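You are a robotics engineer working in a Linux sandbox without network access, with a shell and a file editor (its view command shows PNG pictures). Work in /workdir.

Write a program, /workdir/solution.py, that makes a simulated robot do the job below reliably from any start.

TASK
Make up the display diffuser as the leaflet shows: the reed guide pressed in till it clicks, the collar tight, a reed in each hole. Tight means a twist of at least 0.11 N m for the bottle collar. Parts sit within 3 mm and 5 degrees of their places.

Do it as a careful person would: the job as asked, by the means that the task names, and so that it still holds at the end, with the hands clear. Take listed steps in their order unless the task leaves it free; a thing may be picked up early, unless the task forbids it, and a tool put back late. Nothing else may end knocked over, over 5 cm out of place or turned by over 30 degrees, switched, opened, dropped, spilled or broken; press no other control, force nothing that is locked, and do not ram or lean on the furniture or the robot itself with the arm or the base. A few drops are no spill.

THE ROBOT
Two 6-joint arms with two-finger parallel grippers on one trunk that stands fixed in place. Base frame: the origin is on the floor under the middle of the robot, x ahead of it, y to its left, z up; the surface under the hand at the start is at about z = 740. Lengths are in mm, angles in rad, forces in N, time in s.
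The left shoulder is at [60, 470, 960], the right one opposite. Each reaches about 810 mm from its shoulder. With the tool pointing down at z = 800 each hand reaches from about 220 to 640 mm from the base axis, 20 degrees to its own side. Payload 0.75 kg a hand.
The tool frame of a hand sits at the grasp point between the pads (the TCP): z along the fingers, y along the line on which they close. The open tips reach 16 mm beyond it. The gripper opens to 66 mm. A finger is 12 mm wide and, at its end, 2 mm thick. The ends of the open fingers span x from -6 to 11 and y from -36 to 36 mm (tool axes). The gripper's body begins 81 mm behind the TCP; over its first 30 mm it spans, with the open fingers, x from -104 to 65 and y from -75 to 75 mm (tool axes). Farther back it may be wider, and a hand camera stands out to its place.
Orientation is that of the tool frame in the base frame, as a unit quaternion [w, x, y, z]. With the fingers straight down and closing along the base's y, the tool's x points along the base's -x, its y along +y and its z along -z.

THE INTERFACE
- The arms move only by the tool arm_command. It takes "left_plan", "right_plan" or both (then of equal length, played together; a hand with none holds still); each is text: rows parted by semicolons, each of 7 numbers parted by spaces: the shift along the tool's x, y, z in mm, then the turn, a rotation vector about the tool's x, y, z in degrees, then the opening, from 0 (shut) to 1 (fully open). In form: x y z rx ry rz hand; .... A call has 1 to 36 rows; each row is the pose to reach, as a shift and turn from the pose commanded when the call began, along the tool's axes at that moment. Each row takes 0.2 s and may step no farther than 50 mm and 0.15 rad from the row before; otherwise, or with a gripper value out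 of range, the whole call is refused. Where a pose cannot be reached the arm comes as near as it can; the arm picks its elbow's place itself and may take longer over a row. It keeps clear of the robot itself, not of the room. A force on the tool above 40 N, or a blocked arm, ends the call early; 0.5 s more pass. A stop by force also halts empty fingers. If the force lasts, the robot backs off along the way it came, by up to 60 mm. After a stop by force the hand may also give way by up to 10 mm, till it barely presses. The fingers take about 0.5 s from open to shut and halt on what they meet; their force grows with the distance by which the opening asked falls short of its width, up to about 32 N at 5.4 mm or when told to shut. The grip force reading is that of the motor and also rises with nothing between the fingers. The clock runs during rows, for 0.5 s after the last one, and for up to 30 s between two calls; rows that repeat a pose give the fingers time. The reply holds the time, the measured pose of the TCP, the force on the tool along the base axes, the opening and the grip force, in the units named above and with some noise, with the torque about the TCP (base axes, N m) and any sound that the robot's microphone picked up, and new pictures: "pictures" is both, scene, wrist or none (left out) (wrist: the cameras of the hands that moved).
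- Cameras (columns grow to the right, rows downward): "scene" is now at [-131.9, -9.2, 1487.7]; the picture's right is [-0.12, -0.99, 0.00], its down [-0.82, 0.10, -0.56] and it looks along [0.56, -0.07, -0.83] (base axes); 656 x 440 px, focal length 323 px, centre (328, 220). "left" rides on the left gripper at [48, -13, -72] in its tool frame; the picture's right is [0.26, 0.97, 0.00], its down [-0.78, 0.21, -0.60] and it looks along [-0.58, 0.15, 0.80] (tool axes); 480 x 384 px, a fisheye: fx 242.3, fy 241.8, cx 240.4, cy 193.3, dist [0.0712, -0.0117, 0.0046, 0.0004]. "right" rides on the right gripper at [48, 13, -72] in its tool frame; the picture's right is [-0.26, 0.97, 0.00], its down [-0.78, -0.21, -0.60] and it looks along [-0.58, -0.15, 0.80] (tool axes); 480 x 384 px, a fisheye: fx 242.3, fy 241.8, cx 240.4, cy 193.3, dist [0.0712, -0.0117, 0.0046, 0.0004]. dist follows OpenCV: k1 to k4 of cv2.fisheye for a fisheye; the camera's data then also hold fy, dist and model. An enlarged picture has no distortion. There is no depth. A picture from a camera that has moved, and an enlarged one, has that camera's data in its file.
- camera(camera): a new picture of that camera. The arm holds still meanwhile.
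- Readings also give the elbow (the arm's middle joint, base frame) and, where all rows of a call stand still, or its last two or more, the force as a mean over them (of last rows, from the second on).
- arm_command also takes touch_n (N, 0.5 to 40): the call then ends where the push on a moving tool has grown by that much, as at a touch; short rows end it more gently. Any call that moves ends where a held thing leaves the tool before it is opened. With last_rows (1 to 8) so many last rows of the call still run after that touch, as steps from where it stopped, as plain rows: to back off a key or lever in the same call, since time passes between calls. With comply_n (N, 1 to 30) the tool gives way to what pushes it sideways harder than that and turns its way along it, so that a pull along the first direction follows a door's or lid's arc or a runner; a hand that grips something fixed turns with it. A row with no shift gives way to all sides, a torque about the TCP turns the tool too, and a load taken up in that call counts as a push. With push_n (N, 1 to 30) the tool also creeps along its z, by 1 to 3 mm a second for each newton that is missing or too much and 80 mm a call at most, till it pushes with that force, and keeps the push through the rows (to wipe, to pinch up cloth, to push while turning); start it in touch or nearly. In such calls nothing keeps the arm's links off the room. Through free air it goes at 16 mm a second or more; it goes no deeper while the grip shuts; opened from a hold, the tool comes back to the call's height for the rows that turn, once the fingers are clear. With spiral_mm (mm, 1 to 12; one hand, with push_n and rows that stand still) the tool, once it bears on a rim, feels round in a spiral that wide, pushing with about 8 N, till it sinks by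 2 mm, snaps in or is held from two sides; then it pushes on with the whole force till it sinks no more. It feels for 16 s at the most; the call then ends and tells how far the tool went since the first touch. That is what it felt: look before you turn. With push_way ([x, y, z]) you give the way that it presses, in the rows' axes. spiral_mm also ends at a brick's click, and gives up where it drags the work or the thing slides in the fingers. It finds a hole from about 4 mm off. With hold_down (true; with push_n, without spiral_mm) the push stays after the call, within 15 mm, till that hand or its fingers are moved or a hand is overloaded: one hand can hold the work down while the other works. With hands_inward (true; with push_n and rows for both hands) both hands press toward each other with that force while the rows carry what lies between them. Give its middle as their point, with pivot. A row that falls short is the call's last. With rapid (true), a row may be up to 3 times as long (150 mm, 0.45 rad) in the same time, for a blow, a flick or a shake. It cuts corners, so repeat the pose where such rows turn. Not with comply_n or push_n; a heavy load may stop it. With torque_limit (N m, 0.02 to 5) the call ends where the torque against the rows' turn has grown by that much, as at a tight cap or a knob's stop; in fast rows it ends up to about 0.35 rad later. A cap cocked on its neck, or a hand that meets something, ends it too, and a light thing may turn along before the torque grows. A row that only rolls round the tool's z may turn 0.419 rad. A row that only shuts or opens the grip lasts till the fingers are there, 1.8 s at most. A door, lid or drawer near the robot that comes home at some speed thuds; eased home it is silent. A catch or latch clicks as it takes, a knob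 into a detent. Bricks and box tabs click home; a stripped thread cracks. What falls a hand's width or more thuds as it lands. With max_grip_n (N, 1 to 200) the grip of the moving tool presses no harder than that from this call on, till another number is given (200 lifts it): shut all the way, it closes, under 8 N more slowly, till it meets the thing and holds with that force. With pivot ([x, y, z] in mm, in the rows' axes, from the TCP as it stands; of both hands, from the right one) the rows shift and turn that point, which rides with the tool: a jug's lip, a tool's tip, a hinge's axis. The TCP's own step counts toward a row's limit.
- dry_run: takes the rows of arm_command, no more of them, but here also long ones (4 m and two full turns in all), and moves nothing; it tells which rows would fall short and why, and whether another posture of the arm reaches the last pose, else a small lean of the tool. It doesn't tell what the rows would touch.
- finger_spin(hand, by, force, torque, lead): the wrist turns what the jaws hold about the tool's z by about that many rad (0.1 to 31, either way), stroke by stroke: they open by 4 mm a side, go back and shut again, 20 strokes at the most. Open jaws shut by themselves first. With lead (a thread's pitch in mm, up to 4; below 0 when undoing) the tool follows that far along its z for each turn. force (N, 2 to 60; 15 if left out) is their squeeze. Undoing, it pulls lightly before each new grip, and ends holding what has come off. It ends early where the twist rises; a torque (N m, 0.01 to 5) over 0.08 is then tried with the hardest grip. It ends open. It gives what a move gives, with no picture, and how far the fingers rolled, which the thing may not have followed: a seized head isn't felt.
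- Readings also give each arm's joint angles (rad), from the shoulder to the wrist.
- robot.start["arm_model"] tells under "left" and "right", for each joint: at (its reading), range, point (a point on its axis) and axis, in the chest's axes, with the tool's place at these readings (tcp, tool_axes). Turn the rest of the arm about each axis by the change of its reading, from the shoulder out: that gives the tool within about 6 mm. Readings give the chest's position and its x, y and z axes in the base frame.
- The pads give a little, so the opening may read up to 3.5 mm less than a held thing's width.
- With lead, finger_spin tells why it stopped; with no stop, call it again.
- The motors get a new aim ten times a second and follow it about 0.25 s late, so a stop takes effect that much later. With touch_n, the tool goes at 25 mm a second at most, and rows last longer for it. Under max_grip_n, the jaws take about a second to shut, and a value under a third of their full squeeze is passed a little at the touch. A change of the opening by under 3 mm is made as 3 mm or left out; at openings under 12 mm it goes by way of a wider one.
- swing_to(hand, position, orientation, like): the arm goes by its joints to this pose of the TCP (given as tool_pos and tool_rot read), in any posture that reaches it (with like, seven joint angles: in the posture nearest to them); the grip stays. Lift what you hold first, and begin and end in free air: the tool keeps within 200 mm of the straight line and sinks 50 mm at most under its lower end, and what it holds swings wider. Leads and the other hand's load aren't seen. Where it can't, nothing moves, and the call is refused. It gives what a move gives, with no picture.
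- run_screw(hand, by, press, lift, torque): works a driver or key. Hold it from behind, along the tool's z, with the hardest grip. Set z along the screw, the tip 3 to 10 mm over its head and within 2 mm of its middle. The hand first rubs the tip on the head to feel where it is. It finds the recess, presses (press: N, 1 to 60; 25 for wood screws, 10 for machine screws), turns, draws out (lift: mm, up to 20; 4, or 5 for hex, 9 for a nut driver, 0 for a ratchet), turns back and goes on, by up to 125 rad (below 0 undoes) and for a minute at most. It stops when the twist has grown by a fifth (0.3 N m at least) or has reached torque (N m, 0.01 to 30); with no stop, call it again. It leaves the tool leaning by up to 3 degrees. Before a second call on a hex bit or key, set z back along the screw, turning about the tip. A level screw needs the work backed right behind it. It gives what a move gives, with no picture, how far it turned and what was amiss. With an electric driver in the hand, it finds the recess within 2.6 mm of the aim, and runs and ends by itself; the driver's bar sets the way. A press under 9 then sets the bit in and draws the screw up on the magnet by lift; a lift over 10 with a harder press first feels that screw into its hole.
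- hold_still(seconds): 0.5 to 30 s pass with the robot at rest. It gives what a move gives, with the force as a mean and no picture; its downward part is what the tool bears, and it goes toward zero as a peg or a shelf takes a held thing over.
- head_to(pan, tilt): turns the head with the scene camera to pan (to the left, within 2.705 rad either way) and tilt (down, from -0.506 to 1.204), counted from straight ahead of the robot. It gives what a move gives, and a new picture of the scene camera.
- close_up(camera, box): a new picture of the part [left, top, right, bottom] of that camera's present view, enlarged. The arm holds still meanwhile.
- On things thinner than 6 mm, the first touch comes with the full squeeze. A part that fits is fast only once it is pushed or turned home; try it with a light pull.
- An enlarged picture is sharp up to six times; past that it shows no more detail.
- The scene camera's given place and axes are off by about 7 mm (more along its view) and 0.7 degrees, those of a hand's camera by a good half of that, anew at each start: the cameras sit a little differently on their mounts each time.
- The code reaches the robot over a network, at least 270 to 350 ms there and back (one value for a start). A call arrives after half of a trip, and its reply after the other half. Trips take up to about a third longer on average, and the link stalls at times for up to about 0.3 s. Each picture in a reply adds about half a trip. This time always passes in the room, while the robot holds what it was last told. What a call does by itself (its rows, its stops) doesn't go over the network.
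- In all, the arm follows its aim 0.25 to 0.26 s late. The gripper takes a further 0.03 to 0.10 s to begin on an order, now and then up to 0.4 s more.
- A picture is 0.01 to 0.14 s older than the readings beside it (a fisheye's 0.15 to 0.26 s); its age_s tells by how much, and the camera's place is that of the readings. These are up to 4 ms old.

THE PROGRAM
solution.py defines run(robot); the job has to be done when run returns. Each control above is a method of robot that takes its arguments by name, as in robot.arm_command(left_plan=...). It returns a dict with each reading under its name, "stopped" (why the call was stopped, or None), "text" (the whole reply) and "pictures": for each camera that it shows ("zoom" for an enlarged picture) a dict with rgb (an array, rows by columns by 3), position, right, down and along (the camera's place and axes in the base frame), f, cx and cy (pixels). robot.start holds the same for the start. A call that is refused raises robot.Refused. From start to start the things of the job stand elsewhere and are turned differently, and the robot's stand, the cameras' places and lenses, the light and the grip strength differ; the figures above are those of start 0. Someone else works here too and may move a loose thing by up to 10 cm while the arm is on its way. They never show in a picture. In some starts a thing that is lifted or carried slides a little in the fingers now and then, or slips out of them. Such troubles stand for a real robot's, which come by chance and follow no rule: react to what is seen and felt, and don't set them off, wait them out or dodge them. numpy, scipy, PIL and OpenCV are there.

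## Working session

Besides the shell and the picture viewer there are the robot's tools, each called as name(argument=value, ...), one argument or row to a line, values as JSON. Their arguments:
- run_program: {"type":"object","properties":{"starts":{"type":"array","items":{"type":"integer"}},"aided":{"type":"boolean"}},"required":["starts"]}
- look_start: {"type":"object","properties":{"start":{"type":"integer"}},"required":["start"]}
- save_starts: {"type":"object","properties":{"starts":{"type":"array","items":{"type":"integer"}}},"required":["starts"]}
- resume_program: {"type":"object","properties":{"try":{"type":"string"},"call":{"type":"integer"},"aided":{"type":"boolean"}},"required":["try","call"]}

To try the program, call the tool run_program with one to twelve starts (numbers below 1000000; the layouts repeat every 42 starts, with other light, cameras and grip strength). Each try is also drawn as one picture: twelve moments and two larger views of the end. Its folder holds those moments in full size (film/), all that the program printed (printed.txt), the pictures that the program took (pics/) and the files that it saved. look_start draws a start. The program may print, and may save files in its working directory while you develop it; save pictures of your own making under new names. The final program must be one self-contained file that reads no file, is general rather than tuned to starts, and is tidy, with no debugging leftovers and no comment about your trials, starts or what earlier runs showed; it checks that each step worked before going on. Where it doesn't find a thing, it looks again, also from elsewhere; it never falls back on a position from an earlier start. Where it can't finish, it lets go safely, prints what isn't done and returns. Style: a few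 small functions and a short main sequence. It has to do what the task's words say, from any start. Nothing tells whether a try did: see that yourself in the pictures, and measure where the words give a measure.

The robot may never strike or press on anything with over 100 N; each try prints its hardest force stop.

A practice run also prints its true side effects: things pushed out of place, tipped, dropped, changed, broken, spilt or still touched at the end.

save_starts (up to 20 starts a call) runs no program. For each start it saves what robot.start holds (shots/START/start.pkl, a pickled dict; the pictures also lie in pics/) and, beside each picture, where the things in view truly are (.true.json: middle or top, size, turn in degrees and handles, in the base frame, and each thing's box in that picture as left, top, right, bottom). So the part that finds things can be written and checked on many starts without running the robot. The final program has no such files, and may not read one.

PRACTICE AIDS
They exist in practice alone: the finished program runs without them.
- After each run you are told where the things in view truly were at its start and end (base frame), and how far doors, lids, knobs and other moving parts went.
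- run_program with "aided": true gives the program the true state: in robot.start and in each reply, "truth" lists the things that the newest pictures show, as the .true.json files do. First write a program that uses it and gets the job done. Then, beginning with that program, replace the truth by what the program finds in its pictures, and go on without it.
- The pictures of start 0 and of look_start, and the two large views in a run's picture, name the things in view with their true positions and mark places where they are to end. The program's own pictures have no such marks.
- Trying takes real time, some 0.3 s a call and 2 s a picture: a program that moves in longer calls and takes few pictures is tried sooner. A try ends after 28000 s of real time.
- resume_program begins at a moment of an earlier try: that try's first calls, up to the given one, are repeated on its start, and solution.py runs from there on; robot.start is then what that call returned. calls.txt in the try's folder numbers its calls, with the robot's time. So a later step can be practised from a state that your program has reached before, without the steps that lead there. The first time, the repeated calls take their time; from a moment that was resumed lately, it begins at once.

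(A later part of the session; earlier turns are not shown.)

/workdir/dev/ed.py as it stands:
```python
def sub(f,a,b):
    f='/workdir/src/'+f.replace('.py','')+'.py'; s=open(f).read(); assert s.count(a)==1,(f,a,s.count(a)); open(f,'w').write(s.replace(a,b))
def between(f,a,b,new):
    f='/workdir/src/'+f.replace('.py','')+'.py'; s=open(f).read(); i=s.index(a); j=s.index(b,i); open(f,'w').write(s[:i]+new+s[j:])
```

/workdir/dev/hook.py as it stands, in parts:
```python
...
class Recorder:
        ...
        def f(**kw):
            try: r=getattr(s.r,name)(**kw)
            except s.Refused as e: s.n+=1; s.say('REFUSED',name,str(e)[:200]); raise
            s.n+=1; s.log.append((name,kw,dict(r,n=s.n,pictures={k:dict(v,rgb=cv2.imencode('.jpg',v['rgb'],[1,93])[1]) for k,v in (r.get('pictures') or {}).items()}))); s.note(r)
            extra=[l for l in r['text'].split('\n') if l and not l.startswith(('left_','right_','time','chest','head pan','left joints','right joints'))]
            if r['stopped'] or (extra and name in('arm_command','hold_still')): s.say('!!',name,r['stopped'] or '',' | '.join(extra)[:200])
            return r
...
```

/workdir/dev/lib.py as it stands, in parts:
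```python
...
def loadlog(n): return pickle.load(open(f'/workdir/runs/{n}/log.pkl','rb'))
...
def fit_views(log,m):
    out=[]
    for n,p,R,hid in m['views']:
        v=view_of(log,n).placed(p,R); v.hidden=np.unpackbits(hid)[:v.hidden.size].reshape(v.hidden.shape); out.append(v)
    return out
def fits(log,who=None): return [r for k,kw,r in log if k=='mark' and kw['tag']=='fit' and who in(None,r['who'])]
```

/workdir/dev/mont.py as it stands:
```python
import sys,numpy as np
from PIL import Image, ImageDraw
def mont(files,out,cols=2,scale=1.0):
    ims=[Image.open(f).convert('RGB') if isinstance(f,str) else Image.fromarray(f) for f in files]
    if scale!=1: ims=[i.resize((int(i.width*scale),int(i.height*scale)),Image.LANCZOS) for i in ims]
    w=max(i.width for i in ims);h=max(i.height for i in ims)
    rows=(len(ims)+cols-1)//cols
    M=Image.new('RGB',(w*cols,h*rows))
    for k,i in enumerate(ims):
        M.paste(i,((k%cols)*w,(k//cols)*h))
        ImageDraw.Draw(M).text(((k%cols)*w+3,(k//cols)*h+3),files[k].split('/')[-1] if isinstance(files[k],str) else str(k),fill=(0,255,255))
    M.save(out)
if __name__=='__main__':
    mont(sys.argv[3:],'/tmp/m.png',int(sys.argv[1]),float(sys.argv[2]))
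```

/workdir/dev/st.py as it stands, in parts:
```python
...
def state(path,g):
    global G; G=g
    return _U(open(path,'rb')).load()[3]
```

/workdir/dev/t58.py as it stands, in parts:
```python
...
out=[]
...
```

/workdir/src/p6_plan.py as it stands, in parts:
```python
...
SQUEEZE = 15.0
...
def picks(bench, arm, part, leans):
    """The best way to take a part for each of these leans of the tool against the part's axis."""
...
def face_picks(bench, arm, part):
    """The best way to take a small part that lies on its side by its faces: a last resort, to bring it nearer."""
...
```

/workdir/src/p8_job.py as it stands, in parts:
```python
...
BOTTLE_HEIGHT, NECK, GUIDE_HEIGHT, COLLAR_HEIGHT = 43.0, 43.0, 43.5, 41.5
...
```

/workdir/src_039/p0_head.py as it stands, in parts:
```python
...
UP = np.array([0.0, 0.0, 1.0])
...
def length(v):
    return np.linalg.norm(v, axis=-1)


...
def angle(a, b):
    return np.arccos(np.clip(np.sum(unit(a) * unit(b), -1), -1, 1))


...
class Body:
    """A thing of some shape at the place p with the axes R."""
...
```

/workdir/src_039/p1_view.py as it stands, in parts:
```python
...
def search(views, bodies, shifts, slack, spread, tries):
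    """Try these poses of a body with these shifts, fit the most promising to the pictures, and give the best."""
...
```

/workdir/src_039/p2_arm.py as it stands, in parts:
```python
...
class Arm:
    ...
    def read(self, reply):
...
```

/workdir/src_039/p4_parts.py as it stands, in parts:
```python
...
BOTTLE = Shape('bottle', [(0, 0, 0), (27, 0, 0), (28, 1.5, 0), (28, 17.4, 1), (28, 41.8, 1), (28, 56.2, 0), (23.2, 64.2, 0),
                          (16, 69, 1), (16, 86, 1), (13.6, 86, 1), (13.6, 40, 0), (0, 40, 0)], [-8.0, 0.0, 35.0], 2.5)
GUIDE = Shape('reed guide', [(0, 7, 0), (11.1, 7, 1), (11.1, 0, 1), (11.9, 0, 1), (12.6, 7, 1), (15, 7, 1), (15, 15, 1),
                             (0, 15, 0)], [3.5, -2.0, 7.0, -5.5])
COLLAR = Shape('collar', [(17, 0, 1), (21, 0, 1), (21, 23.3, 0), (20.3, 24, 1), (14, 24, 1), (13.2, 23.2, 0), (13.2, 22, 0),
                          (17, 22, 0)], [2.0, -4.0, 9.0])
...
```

```bash
cd /workdir; cat dev/hook.py dev/st.py dev/mk.sh; ls runs | sed 's/_start.*//' | uniq -c | tail -20; nproc; grep STEP runs/049_start22/trace.txt
```

```text
import pickle, time, io, os, sys, traceback, functools, builtins
np.set_printoptions(precision=2, suppress=True, linewidth=200)
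NAMES={'bottle':'diffuser bottle','reed guide':'reed guide','collar':'bottle collar','plinth':'teak plinth'}
class Recorder:
    def __init__(s, robot):
        s.r=robot; s.start=robot.start; s.Refused=robot.Refused; s.log=[]; s.truth={}; s.t=0; s.n=0; s.reeds=[]; s.note(robot.start); s.depth=0; s.bench=None; s.f=open('trace.txt','w'); s.k=0
    def note(s,r):
        s.t=r.get('time',s.t)
        if r.get('truth'): s.reeds=[o for o in r['truth'] if o['name']=='diffuser reed']
        for o in r.get('truth') or []: s.truth[o['name']]=dict(o,t=s.t)
    def say(s,*a): s.f.write('%4d %6.1f %s%s\n'%(s.n,s.t,' '*s.depth,' '.join(map(str,a)))); s.f.flush()
    def __getattr__(s,name):
        def f(**kw):
            try: r=getattr(s.r,name)(**kw)
            except s.Refused as e: s.n+=1; s.say('REFUSED',name,str(e)[:200]); raise
            s.n+=1; s.log.append((name,kw,dict(r,n=s.n,pictures={k:dict(v,rgb=cv2.imencode('.jpg',v['rgb'],[1,93])[1]) for k,v in (r.get('pictures') or {}).items()}))); s.note(r)
            extra=[l for l in r['text'].split('\n') if l and not l.startswith(('left_','right_','time','chest','head pan','left joints','right joints'))]
            if r['stopped'] or (extra and name in('arm_command','hold_still')): s.say('!!',name,r['stopped'] or '',' | '.join(extra)[:200])
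            return r
        return f
    def mark(s,tag,**kw): s.log.append(('mark',{'tag':tag},dict(kw,n=s.n)))
    def save(s): pickle.dump(s.log,open('log.pkl','wb'))
    def keep(s,name,obj):
        G=globals()
        class P(pickle.Pickler):
            def persistent_id(_,o):
                if o is s: return 'robot'
                if isinstance(o,(type,Shape,Plinth,Leaflet,Mouth)) :
                    for k,v in G.items():
                        if v is o and (not isinstance(o,type) or o.__module__==G['__name__']): return k
            def reducer_override(_,o):
                if not isinstance(o,(type,Shape,Recorder,tuple)) and type(o).__module__==G['__name__'] and hasattr(o,'__dict__') and not callable(o): return (object.__new__,(type(o),),o.__dict__)
                return NotImplemented
        with open('state_%d.pkl'%s.n,'wb') as f: P(f).dump((s.n,s.truth,name,obj))
        s.say('KEPT',name)
    def load(s,path):
        G=globals()
        class U(pickle.Unpickler):
            def persistent_load(_,k): return s if k=='robot' else G[k]
        s.n,s.truth,name,obj=U(open(path,'rb')).load(); return name,obj
REC=None
def shift_():
    t=REC.truth.get('diffuser parts board')
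    return np.r_[REC.bench.board.centre[:2]-t['centre'][:2],0] if t and REC.bench else np.zeros(3)
def brief(o):
    if isinstance(o,Body):
        n=getattr(o.shape,'name','block'); x='%s@%s tilt %.1f'%(n,(o.p-shift_()).round(1),np.degrees(angle(o.axis,UP)))
        return x+(' m%.1f s%.2f n%d'%(o.merit,getattr(o,'support',0),getattr(o,'count',0)) if hasattr(o,'merit') else '')
    if isinstance(o,Arm): return o.name
    if isinstance(o,Pick): return 'pick(%s cost %.1f lean %.0f grip %.1f)'%(o.arm.name,o.cost,np.degrees(lean_of(o.held)),(PAD-o.held.p)@o.held.axis)
    if isinstance(o,Shape): return o.name
    if isinstance(o,np.ndarray): return str(o.round(1)) if o.shape==(3,) else 'z'+str(o[:,2]) if o.shape==(3,3) else str(o) if o.size<7 else ''
    if isinstance(o,(float,np.floating)): return '%.2f'%o
    if isinstance(o,(int,bool,np.bool_,str)): return str(o)
    if isinstance(o,(list,tuple)): return '['+', '.join(filter(None,map(brief,o[:12])))+']'
    return ''
def true_of(name):
    t=REC.truth.get(NAMES.get(name))
    return 'TRUE %s tilt %s yaw %s'%(t['centre'],t['tilt'],t['yaw']) if t and t['t']>REC.t-8 else ''
def traced(fn,name,enter=True):
    @functools.wraps(fn)
    def w(*a,**k):
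        head='%s(%s)'%(name,', '.join(filter(None,map(brief,a))))
        if enter: REC.say(head)
        REC.depth+=1
        try: r=fn(*a,**k)
        except Exception as e: REC.depth-=1; REC.say('xx',name,type(e).__name__,e); raise
        REC.depth-=1
        if not enter: REC.say(head,'->',brief(r))
        elif r is not None: REC.say('=',name,brief(r))
        return r
    return w
def overlay(views,body,tag):
    ims=[]
    for v in views:
        im=v.rgb.copy(); im[v.hidden>0,2]=120
        for u in v.project(body.at(body.shape.edges((v.p-body.p)@body.R)[0])):
            if np.abs(u).max()<3000: cv2.circle(im,tuple(np.int32(u*16)),16,(0,255,0),-1,cv2.LINE_AA,4)
        ims.append(cv2.resize(im,None,fx=384/len(im),fy=384/len(im),interpolation=cv2.INTER_AREA))
    im=np.hstack(ims); cv2.putText(im,'%d %s m%.1f s%.2f'%(REC.n,tag,body.merit,body.support),(5,30),0,.6,(255,255,0),2); REC.k+=1
    cv2.imwrite('f%04d_%03d.jpg'%(REC.n,REC.k),im[...,::-1])
def instrument():
    G=globals()
    for n in 'travel calibrate inspect locate anchored clasp take check_grip let_go put_down fetch lower_into height_on press_home twist best_stroke tighten find_holes find_reeds take_reed sight_reed stand_reed empty_holes recover watch'.split()+EXTRA:
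        if n in G: G[n]=traced(G[n],n)
    for n in ('feel','grip'): setattr(Arm,n,traced(getattr(Arm,n),n,False))
    Bench.guesses=traced(Bench.guesses,'guesses',False); Bench.reeds_in=traced(Bench.reeds_in,'reeds_in',False)
    poise=Arm.poise
    def poise_(arm,p,R,tip=np.zeros(3),*a,**k):
        n=REC.n; r=poise(arm,p,R,tip,*a,**k); REC.say('poise',arm.name,'tries',REC.n-n,'miss',arm.off(p,R,tip),'F',arm.force,'q',arm.q); return r
    Arm.poise=poise_
    feel=Arm.feel
    def feel_(arm,*a,**k):
        p=arm.pose()[0]; r=feel(arm,*a,**k); REC.say(' went',arm.pose()[0]-p,'F',arm.force,'w',arm.width); return r
    Arm.feel=feel_
    bear=Arm.bear
    def bear_(arm,*a,**k):
        r=bear(arm,*a,**k); REC.say('bear',arm.pose()[0]-shift_(),'F',arm.force,arm.heard); return r
    Arm.bear=bear_
    tw=G['twist']
    def tw_(bench,arm,*a):
        k=len(REC.log); r=tw(bench,arm,*a); REC.say('twists',[x[2][arm.name+'_wrist_torque'][2] for x in REC.log[k+2:-3] if x[0]=='arm_command'],'drag',arm.drag,'F',arm.force); return r
    G['twist']=tw_
    search0=G['search']
    def search_(views,bodies,*a):
        t=time.process_time(); r=search0(views,bodies,*a); who=sys._getframe(1).f_code.co_name
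        if who=='search_near': who=sys._getframe(2).f_code.co_name
        if who=='<genexpr>': who=sys._getframe(3).f_code.co_name
        if who!='resting':
            REC.say('fit',who,len(views),brief(r),'d',(r.p-bodies[0].p).round(1),true_of(r.shape.name),'%.1fs'%(time.process_time()-t)); overlay(views,r,who)
            REC.mark('fit',who=who,name=r.shape.name,p=r.p,R=r.R,p0=bodies[0].p,R0=bodies[0].R,views=[(v.call,v.p,v.R,np.packbits(v.hidden>0)) for v in views],truth=dict(REC.truth),reeds=REC.reeds,shift=shift_())
        return r
    G['search']=search_
    vinit=View.__init__
    def vinit_(v,pic): vinit(v,pic); v.call=REC.n
    View.__init__=vinit_
    binit=Bench.__init__
    def binit_(b,*a): binit(b,*a); REC.bench=b; REC.say('board',b.board.centre,'shift',shift_())
    Bench.__init__=binit_
    pers=G['persevere']
    def pers_(bench,step,*a,**k):
        name=getattr(step,'__name__','step'); REC.keep(name,bench); REC.say('STEP',name); t=REC.t
        r=pers(bench,step,*a,**k); REC.times.append('%s %.0f'%(name.split('_')[-1],REC.t-t)); REC.save()
        if name==STOP_AFTER: raise KeyboardInterrupt
        return r
    G['persevere']=pers_
    def print_(*a): builtins.print('t%.0f'%REC.t,*a); REC.say('PRINT',*a)
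    G['print']=print_
RESUME,STOP_AFTER,EXTRA=None,None,[]
run0=run
def run(robot):
    global REC
    REC=Recorder(robot); REC.times=[]; instrument(); G=globals()
    if RESUME:
        import glob
        def gap_(path):
            name,bench=REC.load(path); return sum(np.abs(np.subtract(a.reply[a.name+'_joint angles'],robot.start[a.name+'_joint angles'])).sum() for a in bench.arms)+10*abs(max(a.reply['time'] for a in bench.arms)-robot.start['time'])/100
        path=min(glob.glob(RESUME),key=gap_); builtins.print(path,gap_(path)); name,bench=REC.load(path)
        REC.bench=bench; G['set_up']=lambda robot:bench; build0=G['build']
        def build_(bench,steps):
            del steps[:[s[0].__name__ for s in steps].index(name)+len(bench.standing)]; return build0(bench,steps)
        G['build']=build_
    try: run0(REC)
    except KeyboardInterrupt: pass
    except Exception: builtins.print(''.join(traceback.format_exc().splitlines(True)[-7:])); REC.say(traceback.format_exc())
    finally: REC.save(); builtins.print('t=%.0f calls %d'%(REC.t,REC.n),'; '.join(REC.times))
from lib import *
class _U(pickle.Unpickler):
    def persistent_load(_,k): return None if k=='robot' else G[k]
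def state(path,g):
    global G; G=g
    return _U(open(path,'rb')).load()[3]
#!/bin/bash
cd /workdir; f=""; for e in "$@"; do f="$f dev/$e.py"; done
cat src/p*.py dev/hook.py $f > solution.py; python3 -m py_compile solution.py
     12 030
      1 031
      1 032
     12 033
      1 034
      1 035
      1 036
      1 037
     12 038
     12 039
      1 040
      1 041
      1 042
      1 043
      1 044
      1 045
      1 046
     12 047
      1 048
     12 049
2
  94  221.6 STEP survey
 147  369.2 STEP seat_bottle
 244  530.6 STEP seat_guide
```

```bash
cd /workdir; rm -rf src_049; cp -r src src_049; cd dev; cat > e1.py <<'EOF'
from ed import sub
sub('p6_plan','''def placings(held, centre, tilt):''','''def ways_to_take(bench, part):
    """The ways in which the hands can take a part, the easiest first."""
    leans = [lean for lean in np.radians(np.arange(-175, 181, 5)) if abs(abs(lean) - angle(part.axis, UP)) < 1.1]
    options = [pick for arm in bench.arms for pick in picks(bench, arm, part, leans) + face_picks(bench, arm, part)]
    return sorted(options, key=lambda pick: pick.cost)


def shut_in(bench, part):
    """Whether the bottle, once it stands in the recess, leaves the hands much less room to take a part."""
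    later = copy.copy(bench)
    later.parts = {**bench.parts, BOTTLE: Body(BOTTLE, bench.plinth.p + BOTTLE_HEIGHT * UP)}
    before, after = (min((pick.cost for pick in ways_to_take(state, part)), default=np.inf) for state in (bench, later))
    return after > before + SQUEEZE / 2


def placings(held, centre, tilt):''')
sub('p6_plan','''    leans = [lean for lean in np.radians(np.arange(-175, 181, 5)) if abs(abs(lean) - angle(part.axis, UP)) < 1.1]
    options = [pick for arm in arms for pick in picks(bench, arm, part, leans) + face_picks(bench, arm, part)]
    for pick in sorted(options, key=lambda pick: pick.cost):
''','''    for pick in ways_to_take(bench, part):
''')
EOF
python3 e1.py; cat > t82.py <<'EOF'
from lib import *
import st, lib, re
for run in sys.argv[1:]:
    tr=open('/workdir/runs/%s/trace.txt'%run).read()
    m=re.search(r'(\d+) +[\d.]+ STEP seat_bottle',tr)
    if not m: continue
    bench=st.state('/workdir/runs/%s/state_%s.pkl'%(run,m[1]),vars(lib)); out=[]; t=time.time()
    for shape in (GUIDE,COLLAR):
        part=bench.parts[shape]; later=copy.copy(bench); later.parts={**bench.parts,BOTTLE:Body(BOTTLE,bench.plinth.p+43*UP)}
        out.append('%s d%.0f %s'%(shape.name[-5:],length((part.p-bench.plinth.p)[:2]),['%.1f'%min((k.cost for k in ways_to_take(s,part)),default=np.inf) for s in (bench,later)]))
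    print(run,int(run.split('start')[1])%42,*out,'%.0fs'%(time.time()-t),flush=True)
EOF
timeout 550 python3 t82.py $(ls ../runs | grep -E '^(049|047|039)_')
```

```text
039_start126 0 guide d135 ['0.8', '0.6'] ollar d203 ['0.6', '0.4'] 2s
039_start127 1 guide d218 ['0.8', '0.8'] ollar d213 ['0.4', '0.4'] 2s
039_start129 3 guide d121 ['0.8', '0.7'] ollar d227 ['1.1', '0.8'] 2s
039_start130 4 guide d200 ['1.1', '1.1'] ollar d212 ['0.7', '0.7'] 2s
039_start132 6 guide d104 ['0.7', '0.7'] ollar d209 ['0.5', '0.5'] 2s
039_start135 9 guide d212 ['2.3', '2.3'] ollar d222 ['0.4', '0.4'] 1s
039_start137 11 guide d121 ['0.8', '0.7'] ollar d226 ['0.4', '0.4'] 2s
039_start138 12 guide d161 ['0.6', '0.6'] ollar d146 ['0.4', '0.5'] 1s
039_start141 15 guide d139 ['0.7', '0.8'] ollar d159 ['1.4', '1.6'] 3s
039_start143 17 guide d152 ['0.7', '0.7'] ollar d230 ['0.4', '0.4'] 2s
039_start144 18 guide d163 ['0.6', '0.6'] ollar d256 ['1.3', '0.5'] 2s
039_start145 19 guide d165 ['0.6', '0.6'] ollar d226 ['0.6', '0.5'] 1s
047_start168 0 guide d136 ['0.8', '0.6'] ollar d203 ['0.5', '0.4'] 1s
047_start170 2 guide d180 ['0.8', '0.8'] ollar d234 ['0.6', '0.6'] 1s
047_start171 3 guide d121 ['0.8', '0.7'] ollar d229 ['1.0', '0.8'] 2s
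047_start172 4 guide d198 ['0.8', '0.8'] ollar d211 ['0.5', '0.5'] 1s
047_start173 5 guide d163 ['0.7', '0.9'] ollar d231 ['1.0', '1.0'] 1s
047_start175 7 guide d141 ['0.9', '0.9'] ollar d249 ['1.1', '1.1'] 3s
047_start176 8 guide d129 ['2.0', '2.1'] ollar d250 ['1.6', '1.6'] 2s
047_start178 10 guide d153 ['1.2', '1.3'] ollar d149 ['0.8', '0.8'] 3s
047_start181 13 guide d122 ['2.8', '10.7'] ollar d226 ['0.4', '0.3'] 1s
047_start182 14 guide d146 ['4.2', '4.3'] ollar d280 ['0.4', '0.4'] 1s
047_start185 17 guide d152 ['0.7', '0.7'] ollar d230 ['0.4', '0.4'] 1s
047_start187 19 guide d166 ['0.7', '0.6'] ollar d226 ['0.5', '0.4'] 1s
049_start20 20 guide d161 ['0.6', '0.6'] ollar d240 ['0.8', '0.7'] 1s
049_start21 21 guide d181 ['0.6', '0.6'] ollar d233 ['0.6', '0.6'] 1s
049_start22 22 guide d114 ['4.4', 'inf'] ollar d235 ['1.1', '0.6'] 1s
049_start23 23 guide d235 ['0.6', '0.6'] ollar d226 ['0.4', '0.4'] 1s
049_start24 24 guide d180 ['0.8', '0.8'] ollar d250 ['0.5', '0.5'] 2s
049_start25 25 guide d96 ['2.8', '8.5'] ollar d193 ['0.5', '0.5'] 1s
049_start26 26 guide d98 ['3.3', '7.1'] ollar d215 ['0.4', '0.4'] 1s
049_start27 27 guide d166 ['0.8', '0.8'] ollar d173 ['1.3', '1.3'] 3s
049_start28 28 guide d203 ['0.8', '0.8'] ollar d213 ['0.5', '0.4'] 2s
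049_start29 29 guide d209 ['25.0', '24.1'] ollar d214 ['0.8', '0.6'] 2s
049_start30 30 guide d150 ['0.7', '0.7'] ollar d205 ['0.5', '0.5'] 1s
049_start31 31 guide d102 ['1.3', '2.2'] ollar d224 ['0.5', '0.4'] 2s
```

```bash
cd /workdir; grep -nE "STEP|take\(|put_down|PRINT|xx|!!" runs/049_start29/trace.txt | sed -n 1,30p | cut -c1-220; ls runs/049_start29/ | grep -v '^f0\|^f1' | head -30
```

```text
38:  94  225.3 STEP survey
170: 275  690.3 STEP seat_bottle
174: 275  690.3  take(pick(right cost 0.5 lean 30 grip -8.0), bottle@[468.7  39.8 791.8] tilt 0.7 m5.5 s0.84 n204)
224: 333  797.0 STEP seat_guide
230: 333  797.0  take(pick(left cost 24.1 lean -15 grip 3.5), reed guide@[477.1 110.3 749.8] tilt 20.5 m4.1 s0.70 n64)
240: 353  846.1   xx clasp Setback the fingers have not got the reed guide
241: 353  846.1  xx take Setback the fingers have not got the reed guide
242: 353  846.1 xx fetch Setback the fingers have not got the reed guide
243: 353  846.1 PRINT Setback: the fingers have not got the reed guide
270: 380  915.0  take(pick(right cost 0.8 lean 0 grip 3.5), reed guide@[ 468.3 -154.7  758.7] tilt 0.5 m4.4 s0.98 n66)
352: 477 1073.6  !! arm_command  heard: snap
366: 483 1080.3 STEP screw_collar
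372: 483 1080.3  take(pick(left cost 0.5 lean 0 grip 2.0), collar@[473.9 116.9 761.5] tilt 0.9 m6.0 s0.69 n192)
387: 508 1132.7  put_down(left, right)
404: 527 1169.3  take(pick(right cost 0.7 lean 0 grip 2.0), collar@[240.2  -0.7 753.3] tilt 0.3 m6.2 s0.72 n192)
537: 706 1481.4 STEP add_reed
556: 722 1519.0  take(pick(right cost 0.8 lean 90 grip 92.0), reed@[ 424.4 -284.   762.5] tilt 90.0, left)
583: 770 1609.0 STEP add_reed
588: 771 1609.0  take(pick(right cost 0.8 lean 90 grip 92.0), reed@[ 402.6 -286.9  762.5] tilt 90.0, left)
615: 827 1716.6 STEP add_reed
620: 828 1716.6  take(pick(right cost 0.8 lean 90 grip 92.0), reed@[ 380.8 -286.   762.5] tilt 90.0, left)
647: 881 1818.3 STEP add_reed
652: 882 1818.3  take(pick(right cost 0.7 lean 90 grip 92.0), reed@[ 358.9 -285.   762.5] tilt 90.0, left)
679: 935 1919.1 STEP add_reed
684: 936 1919.1  take(pick(right cost 0.3 lean 90 grip 92.0), reed@[ 336.1 -286.   762.5] tilt 90.0, left)
calls.txt
film
film.png
log.pkl
pics
printed.txt
solution.py
state_275.pkl
state_333.pkl
state_483.pkl
state_706.pkl
state_770.pkl
state_827.pkl
state_881.pkl
state_935.pkl
state_94.pkl
trace.txt
```

look_start(
  start=29,
)

```text
time: 0.0
left_tool_pos: [352.4, 7.7, 960.9]
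left_tool_rot: [-0.007, 0.003, 1.0, 0.011]
left_contact_force: [0.1, -0.1, -0.2]
left_wrist_torque: [0.03, 0.0, -0.02]
left_gripper_width: 66.1
left_grip_force: 0.1
left_joint angles: [1.007, 0.78, 0.0, 0.693, 0.0, 1.695, 1.0]
left_elbow: [195.0, 256.2, 1131.1]
right_tool_pos: [390.5, -420.7, 996.9]
right_tool_rot: [-0.009, 0.0, 1.0, -0.003]
right_contact_force: [0.3, 0.1, 0.3]
right_wrist_torque: [0.0, 0.02, -0.01]
right_gripper_width: 66.1
right_grip_force: 0.1
right_joint angles: [0.15, -0.047, 0.0, 1.84, -0.002, 1.37, 0.148]
right_elbow: [105.0, -463.0, 1262.0]
chest position: [-0.1, 0.1, 960.1]
chest axes: [[1.0, -0.0002, 0.0], [0.0002, 1.0, 0.0], [0.0, 0.0, 1.0]]
head pan, tilt: [-0.073, 0.733]
pictures: runs/050_start29/pics/000_scene.png, runs/050_start29/pics/000_right.png, runs/050_start29/pics/000_left.png
```

```bash
cd /workdir; sed -n 38,275p runs/049_start29/trace.txt | grep -vE "travel|grip\(|poise|went|feel" | cut -c1-200 | head -150; cat runs/049_start29/printed.txt
```

```text
  94  225.3 STEP survey
  94  225.3 locate(bottle)
 100  236.2  guesses([], bottle, 10) -> [bottle@[474.5  39.6 786.4] tilt 0.3 m4.5 s0.81 n214]
 100  236.2  inspect(bottle@[474.5  39.6 786.4] tilt 0.3 m4.5 s0.81 n214)
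 106  258.6   fit make_out 1 bottle@[468.7  39.8 791.7] tilt 0.7 m5.4 s0.85 n204 d [-5.8  0.2  5.2] TRUE [469.0, 39.0, 792.0] tilt 0 yaw 23.0 0.3s
 106  258.6   fit make_out 1 bottle@[468.7  39.8 791.8] tilt 0.7 m5.5 s0.84 n204 d [-0.  0.  0.] TRUE [469.0, 39.0, 792.0] tilt 0 yaw 23.0 0.3s
 106  258.6   fit make_out 1 bottle@[439.3  81.  864.8] tilt 4.7 m-1.5 s0.11 n193 d [-1.7  5.9 -0.7] TRUE [469.0, 39.0, 792.0] tilt 0 yaw 23.0 0.3s
 106  258.6  = inspect bottle@[468.7  39.8 791.8] tilt 0.7 m5.5 s0.84 n204
 106  258.6 = locate bottle@[468.7  39.8 791.8] tilt 0.7 m5.5 s0.84 n204
 106  258.6 locate(reed guide)
 113  273.9  guesses([], reed guide, 10) -> [reed guide@[483.7 118.4 755.8] tilt 42.3 m2.4 s0.62 n66, reed guide@[ 471.8 -154.4  759.8] tilt 173.5 m2.1 s0.60 n182]
 113  273.9  inspect(reed guide@[483.7 118.4 755.8] tilt 42.3 m2.4 s0.62 n66)
 119  292.2   fit make_out 1 reed guide@[479.1 112.6 752.7] tilt 42.2 m3.5 s0.46 n80 d [-4.6 -5.9 -3.1] TRUE [470.0, -154.0, 756.0] tilt 0 yaw 49.0 0.3s
 119  292.2   fit make_out 1 reed guide@[477.1 110.3 749.8] tilt 20.5 m4.1 s0.70 n64 d [-0.   0.1  0.2] TRUE [470.0, -154.0, 756.0] tilt 0 yaw 49.0 0.2s
 119  292.2   fit make_out 1 collar@[474.4 114.1 760.4] tilt 14.9 m4.7 s0.40 n199 d [-0.8  1.5  1. ] TRUE [474.0, 116.0, 761.0] tilt 0 yaw -164.0 0.3s
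 119  292.2   fit make_out 1 reed guide@[478.3 111.1 747.4] tilt 8.3 m3.9 s0.70 n63 d [ 0.7  1.5 -0.1] TRUE [470.0, -154.0, 756.0] tilt 0 yaw 49.0 0.3s
 119  292.2  = inspect reed guide@[477.1 110.3 749.8] tilt 20.5 m4.1 s0.70 n64
 119  292.2 = locate reed guide@[477.1 110.3 749.8] tilt 20.5 m4.1 s0.70 n64
 119  292.2 locate(collar)
 126  308.8  guesses([], collar, 10) -> []
 131  324.6  guesses([], collar, 5) -> []
 140  349.1  guesses([], collar, 5) -> []
 145  358.3  guesses([], collar, 5) -> []
 150  367.8  guesses([], collar, 5) -> []
 158  386.7  guesses([], collar, 5) -> []
 163  398.5  guesses([], collar, 5) -> []
 172  422.5  guesses([], collar, 5) -> [collar@[ 466.1 -137.8  771.3] tilt 134.2 m2.7 s0.83 n88]
 172  422.5  inspect(collar@[ 466.1 -137.8  771.3] tilt 134.2 m2.7 s0.83 n88)
 177  434.9   fit make_out 1 collar@[ 458.4 -146.3  775.8] tilt 131.1 m-0.5 s0.11 n116 d [-7.7 -8.5  4.5] TRUE [474.0, 116.0, 761.0] tilt 0 yaw -164.0 0.2s
 177  434.9   fit make_out 1 collar@[ 468.  -154.5  764.7] tilt 14.5 m1.6 s0.26 n200 d [ 0.8 -0.5 -2.6] TRUE [474.0, 116.0, 761.0] tilt 0 yaw -164.0 0.2s
 177  434.9   fit make_out 1 reed guide@[ 469.2 -154.7  757.9] tilt 0.8 m4.4 s0.95 n66 d [ 0.  -0.1 -0.1] TRUE [470.0, -154.0, 756.0] tilt 0 yaw 49.0 0.2s
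 177  434.9   fit make_out 1 collar@[ 465.2 -154.2  765.8] tilt 0.5 m0.8 s0.23 n192 d [-4.   0.   4.8] TRUE [474.0, 116.0, 761.0] tilt 0 yaw -164.0 0.2s
 186  460.3  guesses([], collar, 5) -> []
 193  477.6  guesses([], collar, 5) -> []
 201  497.8  guesses([], collar, 5) -> [collar@[ 449.2 -117.6  773.2] tilt 59.3 m2.3 s0.77 n117]
 201  497.8  inspect(collar@[ 449.2 -117.6  773.2] tilt 59.3 m2.3 s0.77 n117)
 211  525.3   fit make_out 1 collar@[ 452.8 -119.9  765.8] tilt 63.4 m0.8 s0.22 n129 d [ 3.6 -2.3 -7.4] TRUE [474.0, 116.0, 761.0] tilt 0 yaw -164.0 0.2s
 211  525.3   fit make_out 1 collar@[ 449.1 -119.4  762. ] tilt 102.3 m3.8 s0.74 n117 d [ 0.1  2.9 -0.5] TRUE [474.0, 116.0, 761.0] tilt 0 yaw -164.0 0.2s
 211  525.3   fit make_out 1 reed guide@[ 435.7 -105.   769.3] tilt 77.7 m1.7 s0.40 n101 d [ 0.4  5.  -1.8] TRUE [470.0, -154.0, 756.0] tilt 0 yaw 49.0 0.2s
 211  525.3   fit make_out 1 collar@[ 438.5 -126.2  802.1] tilt 6.4 m-1.1 s0.08 n192 d [ 0.8 -2.3  0.1] TRUE [474.0, 116.0, 761.0] tilt 0 yaw -164.0 0.2s
 216  536.2  guesses([], collar, 5) -> [collar@[ 467.4 -156.2  768.6] tilt 29.6 m1.4 s0.26 n193]
 224  557.6  guesses([], collar, 5) -> [collar@[466.3 124.4 775.3] tilt 142.5 m1.3 s0.47 n106]
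 231  575.9  guesses([], collar, 5) -> [collar@[ 344.8 -372.1  763. ] tilt 88.2 m2.3 s0.66 n77, collar@[ 377.4 -340.4  776.2] tilt 84.2 m1.9 s0.62 n77]
 231  575.9  inspect(collar@[ 344.8 -372.1  763. ] tilt 88.2 m2.3 s0.66 n77)
 235  584.0   fit make_out 1 collar@[ 348.3 -370.1  754.3] tilt 82.4 m1.8 s0.30 n116 d [ 3.6  2.  -8.6] TRUE [474.0, 116.0, 761.0] tilt 0 yaw -164.0 0.2s
 235  584.0   fit make_out 1 collar@[ 336.8 -368.   785.6] tilt 68.6 m2.4 s0.35 n116 d [ 0.3 -0.9  5. ] TRUE [474.0, 116.0, 761.0] tilt 0 yaw -164.0 0.2s
 235  584.0   fit make_out 1 reed guide@[ 351.  -358.1  765.1] tilt 103.8 m1.3 s0.22 n166 d [ 3.2  0.6 -0.7] TRUE [470.0, -154.0, 756.0] tilt 0 yaw 49.0 0.2s
 235  584.0   fit make_out 1 collar@[ 333.8 -369.8  787. ] tilt 5.9 m-0.6 s0.16 n192 d [-0.3 -1.9 -2. ] TRUE [474.0, 116.0, 761.0] tilt 0 yaw -164.0 0.2s
 244  608.4  guesses([], collar, 5) -> [collar@[ 453.7 -632.8  767.7] tilt 167.0 m1.6 s0.96 n89, collar@[ 354.1 -637.   766.4] tilt 13.0 m1.5 s0.73 n117]
 244  608.4  inspect(collar@[ 453.7 -632.8  767.7] tilt 167.0 m1.6 s0.96 n89)
 253  634.3   fit make_out 1 collar@[ 452.7 -630.2  766.9] tilt 171.4 m-1.4 s0.00 n140 d [-1.   2.5 -0.8] TRUE [474.0, 116.0, 761.0] tilt 0 yaw -164.0 0.2s
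 253  634.3   fit make_out 1 collar@[ 463.9 -643.8  767.2] tilt 109.3 m-0.5 s0.01 n116 d [2.1 0.2 0.5] TRUE [474.0, 116.0, 761.0] tilt 0 yaw -164.0 0.2s
 253  634.3   fit make_out 1 reed guide@[ 457.4 -628.   763.5] tilt 15.0 m-0.8 s0.00 n68 d [-0.5  0.5  2.3] TRUE [470.0, -154.0, 756.0] tilt 0 yaw 49.0 0.2s
 253  634.3   fit make_out 1 collar@[ 462.9 -650.1  754.4] tilt 6.5 m-2.3 s0.00 n191 d [-2.7 -1.7  2.4] TRUE [474.0, 116.0, 761.0] tilt 0 yaw -164.0 0.2s
 258  648.1  guesses([], collar, 5) -> [collar@[ 469.  -155.9  768.3] tilt 19.5 m1.6 s0.29 n200]
 258  648.1  inspect(collar@[ 469.  -155.9  768.3] tilt 19.5 m1.6 s0.29 n200)
 262  654.7   fit make_out 1 collar@[ 465.6 -152.6  772.9] tilt 23.7 m1.0 s0.16 n192 d [-3.5  3.3  4.6] TRUE [474.0, 116.0, 761.0] tilt 0 yaw -164.0 0.3s
 262  654.7   fit make_out 1 collar@[ 468.1 -154.6  767.8] tilt 23.4 m2.1 s0.26 n189 d [0.8 0.3 2.5] TRUE [474.0, 116.0, 761.0] tilt 0 yaw -164.0 0.2s
 262  654.7   fit make_out 1 reed guide@[ 468.9 -154.5  758. ] tilt 0.8 m4.0 s0.95 n66 d [ 0.   0.  -0.1] TRUE [470.0, -154.0, 756.0] tilt 0 yaw 49.0 0.2s
 262  654.7   fit make_out 1 collar@[ 456.6 -155.8  786.3] tilt 6.3 m-0.2 s0.14 n192 d [-2.9  0.9 -5.1] TRUE [474.0, 116.0, 761.0] tilt 0 yaw -164.0 0.3s
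 271  682.5  guesses([], collar, 5) -> [collar@[476.2 112.2 771.2] tilt 51.1 m1.8 s0.57 n74]
 271  682.5  inspect(collar@[476.2 112.2 771.2] tilt 51.1 m1.8 s0.57 n74)
 275  690.3   fit make_out 1 collar@[476.9 112.8 762.1] tilt 46.3 m2.2 s0.25 n191 d [ 0.7  0.5 -9.2] TRUE [474.0, 116.0, 761.0] tilt 0 yaw -164.0 0.3s
 275  690.3   fit make_out 1 collar@[473.9 116.9 761.5] tilt 0.9 m6.0 s0.69 n192 d [ 0.1  0.  -0. ] TRUE [474.0, 116.0, 761.0] tilt 0 yaw -164.0 0.2s
 275  690.3   fit make_out 1 reed guide@[478.8 112.5 748.1] tilt 11.4 m4.1 s0.80 n59 d [ 2.3 -1.8 -5.5] TRUE [470.0, -154.0, 756.0] tilt 0 yaw 49.0 0.2s
 275  690.3   fit make_out 1 collar@[466.5 126.1 794.6] tilt 5.4 m0.5 s0.16 n193 d [ 0.6  2.5 -5. ] TRUE [474.0, 116.0, 761.0] tilt 0 yaw -164.0 0.2s
 275  690.3  = inspect collar@[473.9 116.9 761.5] tilt 0.9 m6.0 s0.69 n192
 275  690.3 = locate collar@[473.9 116.9 761.5] tilt 0.9 m6.0 s0.69 n192
 275  690.3 KEPT seat_bottle
 275  690.3 STEP seat_bottle
 275  690.3 fetch(bottle, [400. -74. 799.], 0.75)
 275  690.3  locate(bottle)
 275  690.3  = locate bottle@[468.7  39.8 791.8] tilt 0.7 m5.5 s0.84 n204
 275  690.3  take(pick(right cost 0.5 lean 30 grip -8.0), bottle@[468.7  39.8 791.8] tilt 0.7 m5.5 s0.84 n204)
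 285  721.9   fit take 1 bottle@[468.6  38.5 791.4] tilt 0.7 m5.0 s0.68 n208 d [-0.  -1.3 -0.3] TRUE [469.0, 39.0, 792.0] tilt 0 yaw 23.0 0.2s
 285  721.9   clasp(right, bottle@[468.6  38.5 791.4] tilt 0.7 m5.0 s0.68 n208, bottle@[-13.   -6.    4.1] tilt 150.0, z[ 0.31  0.38 -0.87])
 297  740.3   fit search_again 1 bottle@[456.4  22.4 821.1] tilt 0.9 m2.4 s0.61 n112 d [ 0.2 -0.7  0.4] TRUE [457.0, 24.0, 822.0] tilt 0 yaw 23.0 0.6s
 297  740.3   fit search_again 1 bottle@[455.8  22.  821.6] tilt 2.0 m3.8 s0.75 n174 d [-0.4 -1.   0.9] TRUE [457.0, 24.0, 822.0] tilt 0 yaw 23.0 0.2s
 297  740.3   fit search_again 1 bottle@[456.7  22.7 821.4] tilt 1.0 m2.9 s0.62 n110 d [0.4 0.2 0.3] TRUE [457.0, 24.0, 822.0] tilt 0 yaw 23.0 0.2s
 297  740.3  = check_grip True
 297  740.3 = fetch right
 297  740.3 lower_into(right, plinth@[390. -80. 756.] tilt 0.0, 17, 17, 13)
 300  751.3  anchored(right, right, plinth@[390. -80. 756.] tilt 0.0, [399.8 -73.7 795.4], 110.00, [])
 303  753.2   fit misplacement 1 plinth@[390.2 -80.  756. ] tilt 0.0 m5.6 s0.91 n156 d [ 0.2 -0.  -0. ] TRUE [390.0, -80.0, 761.0] tilt 0 yaw -90.0 0.2s
 303  753.2   fit misplacement 1 plinth@[390.7 -80.1 755.6] tilt 0.0 m2.2 s0.87 n90 d [ 0.5 -0.1 -0.4] TRUE [390.0, -80.0, 761.0] tilt 0 yaw -90.0 0.1s
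 303  753.2   fit misplacement 1 plinth@[390.2 -80.  756. ] tilt 0.0 m2.2 s0.83 n89 d [ 0. -0.  0.] TRUE [390.0, -80.0, 761.0] tilt 0 yaw -90.0 0.1s
 303  753.2  = anchored []
 303  753.2  fit search_again 2 bottle@[388.5 -79.2 835.3] tilt 0.9 m3.7 s0.50 n329 d [-1.3 -0.1  0.1] TRUE [389.0, -79.0, 835.0] tilt 2 yaw 116.0 1.3s
 303  753.2  fit search_again 2 bottle@[389.5 -78.6 834.7] tilt 2.6 m5.6 s0.64 n268 d [-0.3  0.4 -0.5] TRUE [389.0, -79.0, 835.0] tilt 2 yaw 116.0 0.5s
 303  753.2  fit search_again 2 bottle@[389.5 -78.6 834.7] tilt 2.6 m5.5 s0.65 n268 d [ 0.9  0.6 -0.6] TRUE [389.0, -79.0, 835.0] tilt 2 yaw 116.0 0.5s
 308  767.2  anchored(right, right, plinth@[390.2 -80.  756. ] tilt 0.0, [400.4 -73.9 788.8], 110.00, [])
 311  769.0   fit misplacement 1 plinth@[390.2 -80.  756. ] tilt 0.0 m5.4 s0.89 n150 d [-0. -0. -0.] TRUE [390.0, -80.0, 761.0] tilt 0 yaw -90.0 0.2s
 311  769.0   fit misplacement 1 plinth@[390.  -79.9 755.8] tilt 0.0 m2.2 s0.88 n86 d [-0.1  0.2 -0.2] TRUE [390.0, -80.0, 761.0] tilt 0 yaw -90.0 0.1s
 311  769.0   fit misplacement 1 plinth@[390.2 -80.  756. ] tilt 0.0 m2.2 s0.86 n88 d [-0. -0.  0.] TRUE [390.0, -80.0, 761.0] tilt 0 yaw -90.0 0.1s
 311  769.0  = anchored []
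 311  769.0  fit search_again 2 bottle@[390.6 -80.1 821.4] tilt 0.6 m6.4 s0.75 n269 d [-0.   0.1  0. ] TRUE [390.0, -80.0, 821.0] tilt 0 yaw 115.0 1.5s
 311  769.0  fit search_again 2 bottle@[390.4 -79.9 821.5] tilt 0.8 m6.5 s0.71 n270 d [-0.2  0.3  0.1] TRUE [390.0, -80.0, 821.0] tilt 0 yaw 115.0 0.5s
 311  769.0  fit search_again 2 bottle@[390.4 -79.9 821.5] tilt 0.8 m6.7 s0.71 n270 d [-0.2  0.2  0.1] TRUE [390.0, -80.0, 821.0] tilt 0 yaw 115.0 0.5s
 327  790.1 let_go(right)
 330  795.1 height_on(right, bottle, plinth@[390.2 -80.  756. ] tilt 0.0, 43.00)
 330  795.1  anchored(right, right, plinth@[390.2 -80.  756. ] tilt 0.0, [400.2 -74.  777.5], 110.00, [])
 333  797.0   fit misplacement 1 plinth@[389.8 -80.2 756. ] tilt 0.0 m5.0 s0.86 n137 d [-0.4 -0.1 -0. ] TRUE [390.0, -80.0, 761.0] tilt 0 yaw -90.0 0.2s
 333  797.0   fit misplacement 1 plinth@[389.8 -80.5 755.6] tilt 0.0 m2.5 s0.87 n112 d [ 0.1 -0.3 -0.4] TRUE [390.0, -80.0, 761.0] tilt 0 yaw -90.0 0.2s
 333  797.0   fit misplacement 1 plinth@[389.7 -80.2 756. ] tilt 0.0 m2.5 s0.87 n111 d [-0.  0.  0.] TRUE [390.0, -80.0, 761.0] tilt 0 yaw -90.0 0.2s
 333  797.0  = anchored []
 333  797.0  fit search_again 2 bottle@[389.6 -79.9 798.5] tilt 0.1 m9.0 s0.65 n420 d [-0.2  0.3 -0.5] TRUE [389.0, -80.0, 798.0] tilt 0 yaw 116.0 0.8s
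 333  797.0  fit search_again 2 bottle@[389.6 -79.9 798.4] tilt 0.1 m9.1 s0.66 n420 d [-0.2  0.3 -0.6] TRUE [389.0, -80.0, 798.0] tilt 0 yaw 116.0 0.5s
 333  797.0  fit search_again 2 bottle@[389.6 -79.9 798.5] tilt 0.1 m9.1 s0.64 n420 d [ 0. -0.  0.] TRUE [389.0, -80.0, 798.0] tilt 0 yaw 116.0 0.6s
 333  797.0 = height_on 42.45
 333  797.0 KEPT seat_guide
 333  797.0 STEP seat_guide
 333  797.0 locate(reed guide)
 333  797.0 = locate reed guide@[477.1 110.3 749.8] tilt 20.5 m4.1 s0.70 n64
 333  797.0 fetch(reed guide, [399.6 -73.9 842.5], 0.45)
 333  797.0  locate(reed guide)
 333  797.0  = locate reed guide@[477.1 110.3 749.8] tilt 20.5 m4.1 s0.70 n64
 333  797.0  take(pick(left cost 24.1 lean -15 grip 3.5), reed guide@[477.1 110.3 749.8] tilt 20.5 m4.1 s0.70 n64)
 344  832.3   fit take 1 reed guide@[476.  109.  751.5] tilt 17.1 m3.2 s0.45 n56 d [-1.1 -1.3  1.7] TRUE [470.0, -154.0, 756.0] tilt 0 yaw 49.0 0.2s
 344  832.3   clasp(left, reed guide@[476.  109.  751.5] tilt 17.1 m3.2 s0.45 n56, reed guide@[-9.9 -6.  14.4] tilt 165.0, z[-0.12 -0.09 -0.99])
 353  846.1   xx clasp Setback the fingers have not got the reed guide
 353  846.1  xx take Setback the fingers have not got the reed guide
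 353  846.1 xx fetch Setback the fingers have not got the reed guide
 353  846.1 PRINT Setback: the fingers have not got the reed guide
 353  846.1 recover()
 360  863.8 fit fitted 1 plinth@[389.7 -80.  756. ] tilt 0.0 m4.0 s0.84 n109 d [-0.   0.2 -0. ]  0.2s
 360  863.8 locate(reed guide)
 360  863.8  inspect(reed guide@[477.1 110.3 749.8] tilt 20.5 m4.1 s0.70 n64)
 367  881.7   fit make_out 1 reed guide@[471.7 123.9 749.9] tilt 11.7 m3.6 s0.59 n79 d [-5.4 13.6  0. ] TRUE [470.0, -154.0, 756.0] tilt 0 yaw 49.0 0.2s
 367  881.7   fit make_out 1 reed guide@[471.9 123.7 750. ] tilt 5.7 m3.5 s0.65 n65 d [-0.5  0.8 -0.4] TRUE [470.0, -154.0, 756.0] tilt 0 yaw 49.0 0.2s
 367  881.7   fit make_out 1 collar@[471.1 116.7 761.6] tilt 0.3 m6.6 s0.80 n192 d [-0. -0.  0.] TRUE [472.0, 116.0, 761.0] tilt 0 yaw -160.0 0.2s
 367  881.7   fit make_out 1 reed guide@[471.3 118.5 773.6] tilt 12.3 m2.7 s0.39 n62 d [-0.2  4.5 -0.8] TRUE [470.0, -154.0, 756.0] tilt 0 yaw 49.0 0.2s
 374  898.3  guesses([], reed guide, 10) -> [reed guide@[ 471.4 -154.3  760.3] tilt 172.2 m2.1 s0.62 n182]
 374  898.3  inspect(reed guide@[ 471.4 -154.3  760.3] tilt 172.2 m2.1 s0.62 n182)
 380  915.0   fit make_out 1 reed guide@[ 468.5 -154.6  765.7] tilt 175.9 m1.9 s0.32 n189 d [-2.9 -0.2  5.5] TRUE [470.0, -154.0, 756.0] tilt 0 yaw 49.0 0.3s
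 380  915.0   fit make_out 1 reed guide@[ 469.  -154.1  760.6] tilt 21.0 m4.0 s0.86 n57 d [ 0.   0.  -0.2] TRUE [470.0, -154.0, 756.0] tilt 0 yaw 49.0 0.2s
 380  915.0   fit make_out 1 collar@[ 469.3 -153.9  758. ] tilt 16.9 m1.2 s0.23 n200 d [-0.4  0.2 -0.3] TRUE [472.0, 116.0, 761.0] tilt 0 yaw -160.0 0.2s
 380  915.0   fit make_out 1 reed guide@[ 468.3 -154.7  758.7] tilt 0.5 m4.4 s0.98 n66 d [  1.9  -0.1 -11.1] TRUE [470.0, -154.0, 756.0] tilt 0 yaw 49.0 0.2s
 380  915.0  = inspect reed guide@[ 468.3 -154.7  758.7] tilt 0.5 m4.4 s0.98 n66
 380  915.0 = locate reed guide@[ 468.3 -154.7  758.7] tilt 0.5 m4.4 s0.98 n66
 380  915.0 fetch(reed guide, [399.6 -73.7 842.5], 0.45)
 380  915.0  locate(reed guide)
 380  915.0  = locate reed guide@[ 468.3 -154.7  758.7] tilt 0.5 m4.4 s0.98 n66
 380  915.0  take(pick(right cost 0.8 lean 0 grip 3.5), reed guide@[ 468.3 -154.7  758.7] tilt 0.5 m4.4 s0.98 n66)
 385  925.6   fit take 1 reed guide@[ 467.7 -153.8  758.3] tilt 0.3 m4.5 s0.97 n65 d [-0.6  0.9 -0.5] TRUE [470.0, -154.0, 756.0] tilt 0 yaw 49.0 0.2s
 385  925.6   clasp(right, reed guide@[ 467.7 -153.8  758.3] tilt 0.3 m4.5 s0.97 n65, reed guide@[-9.  -6.  14.5] tilt 180.0, z[ 0.  0. -1.])
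t846 Setback: the fingers have not got the reed guide
t=2053 calls 1001 survey 465; bottle 107; guide 283; collar 401; reed 128; reed 108; reed 102; reed 101; reed 108
```

View /workdir/runs/050_start29/pics/000_scene.png

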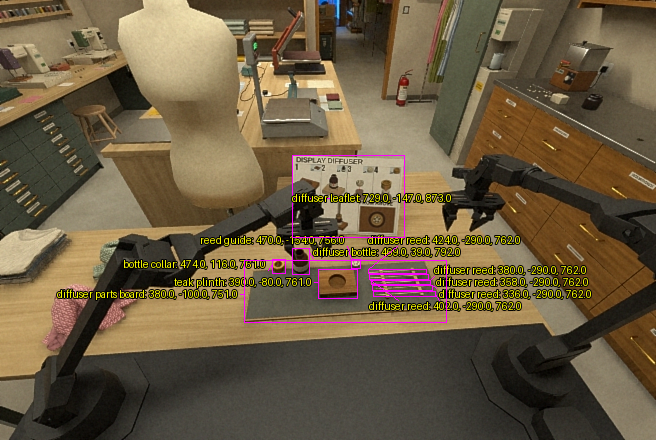

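```bash
cd /workdir/dev; cat > t83.py <<'EOF'
from lib import *
import st, lib
NAMES={'bottle':'diffuser bottle','reed guide':'reed guide','collar':'bottle collar'}
SH={s.name:s for s in (BOTTLE,GUIDE,COLLAR)}
cases=[]
for run in sys.argv[1:]:
    try: log=loadlog(run)
    except Exception: continue
    fs=sorted(glob.glob(f'/workdir/runs/{run}/state_*.pkl'),key=lambda f:int(f.split('_')[-1][:-4])); seen=set()
    for m in fits(log,'make_out'):
        if m['n'] in seen or m['name']=='bottle': seen.add(m['n']); continue
        seen.add(m['n']); f=[f for f in fs if int(f.split('_')[-1][:-4])<=m['n']][-1]
        v=fit_views(log,m)[0]
        r=next(r for k,kw,r in log if k!='mark' and r['n']==m['views'][0][0]); pic=list(r['pictures'].values())[0]
        cases.append(dict(run=run,n=m['n'],state=f,pic=pic,view=m['views'][0],name=m['name'],p0=m['p0'],R0=m['R0'],truth={k:m['truth'].get(v) for k,v in NAMES.items()},shift=m['shift']))
print(len(cases)); pickle.dump(cases,open('/workdir/dev/inspects.pkl','wb'))
EOF
timeout 550 python3 t83.py $(ls ../runs | grep -E '^(049|047|039|038|033|030)_')
```

```text
314
```

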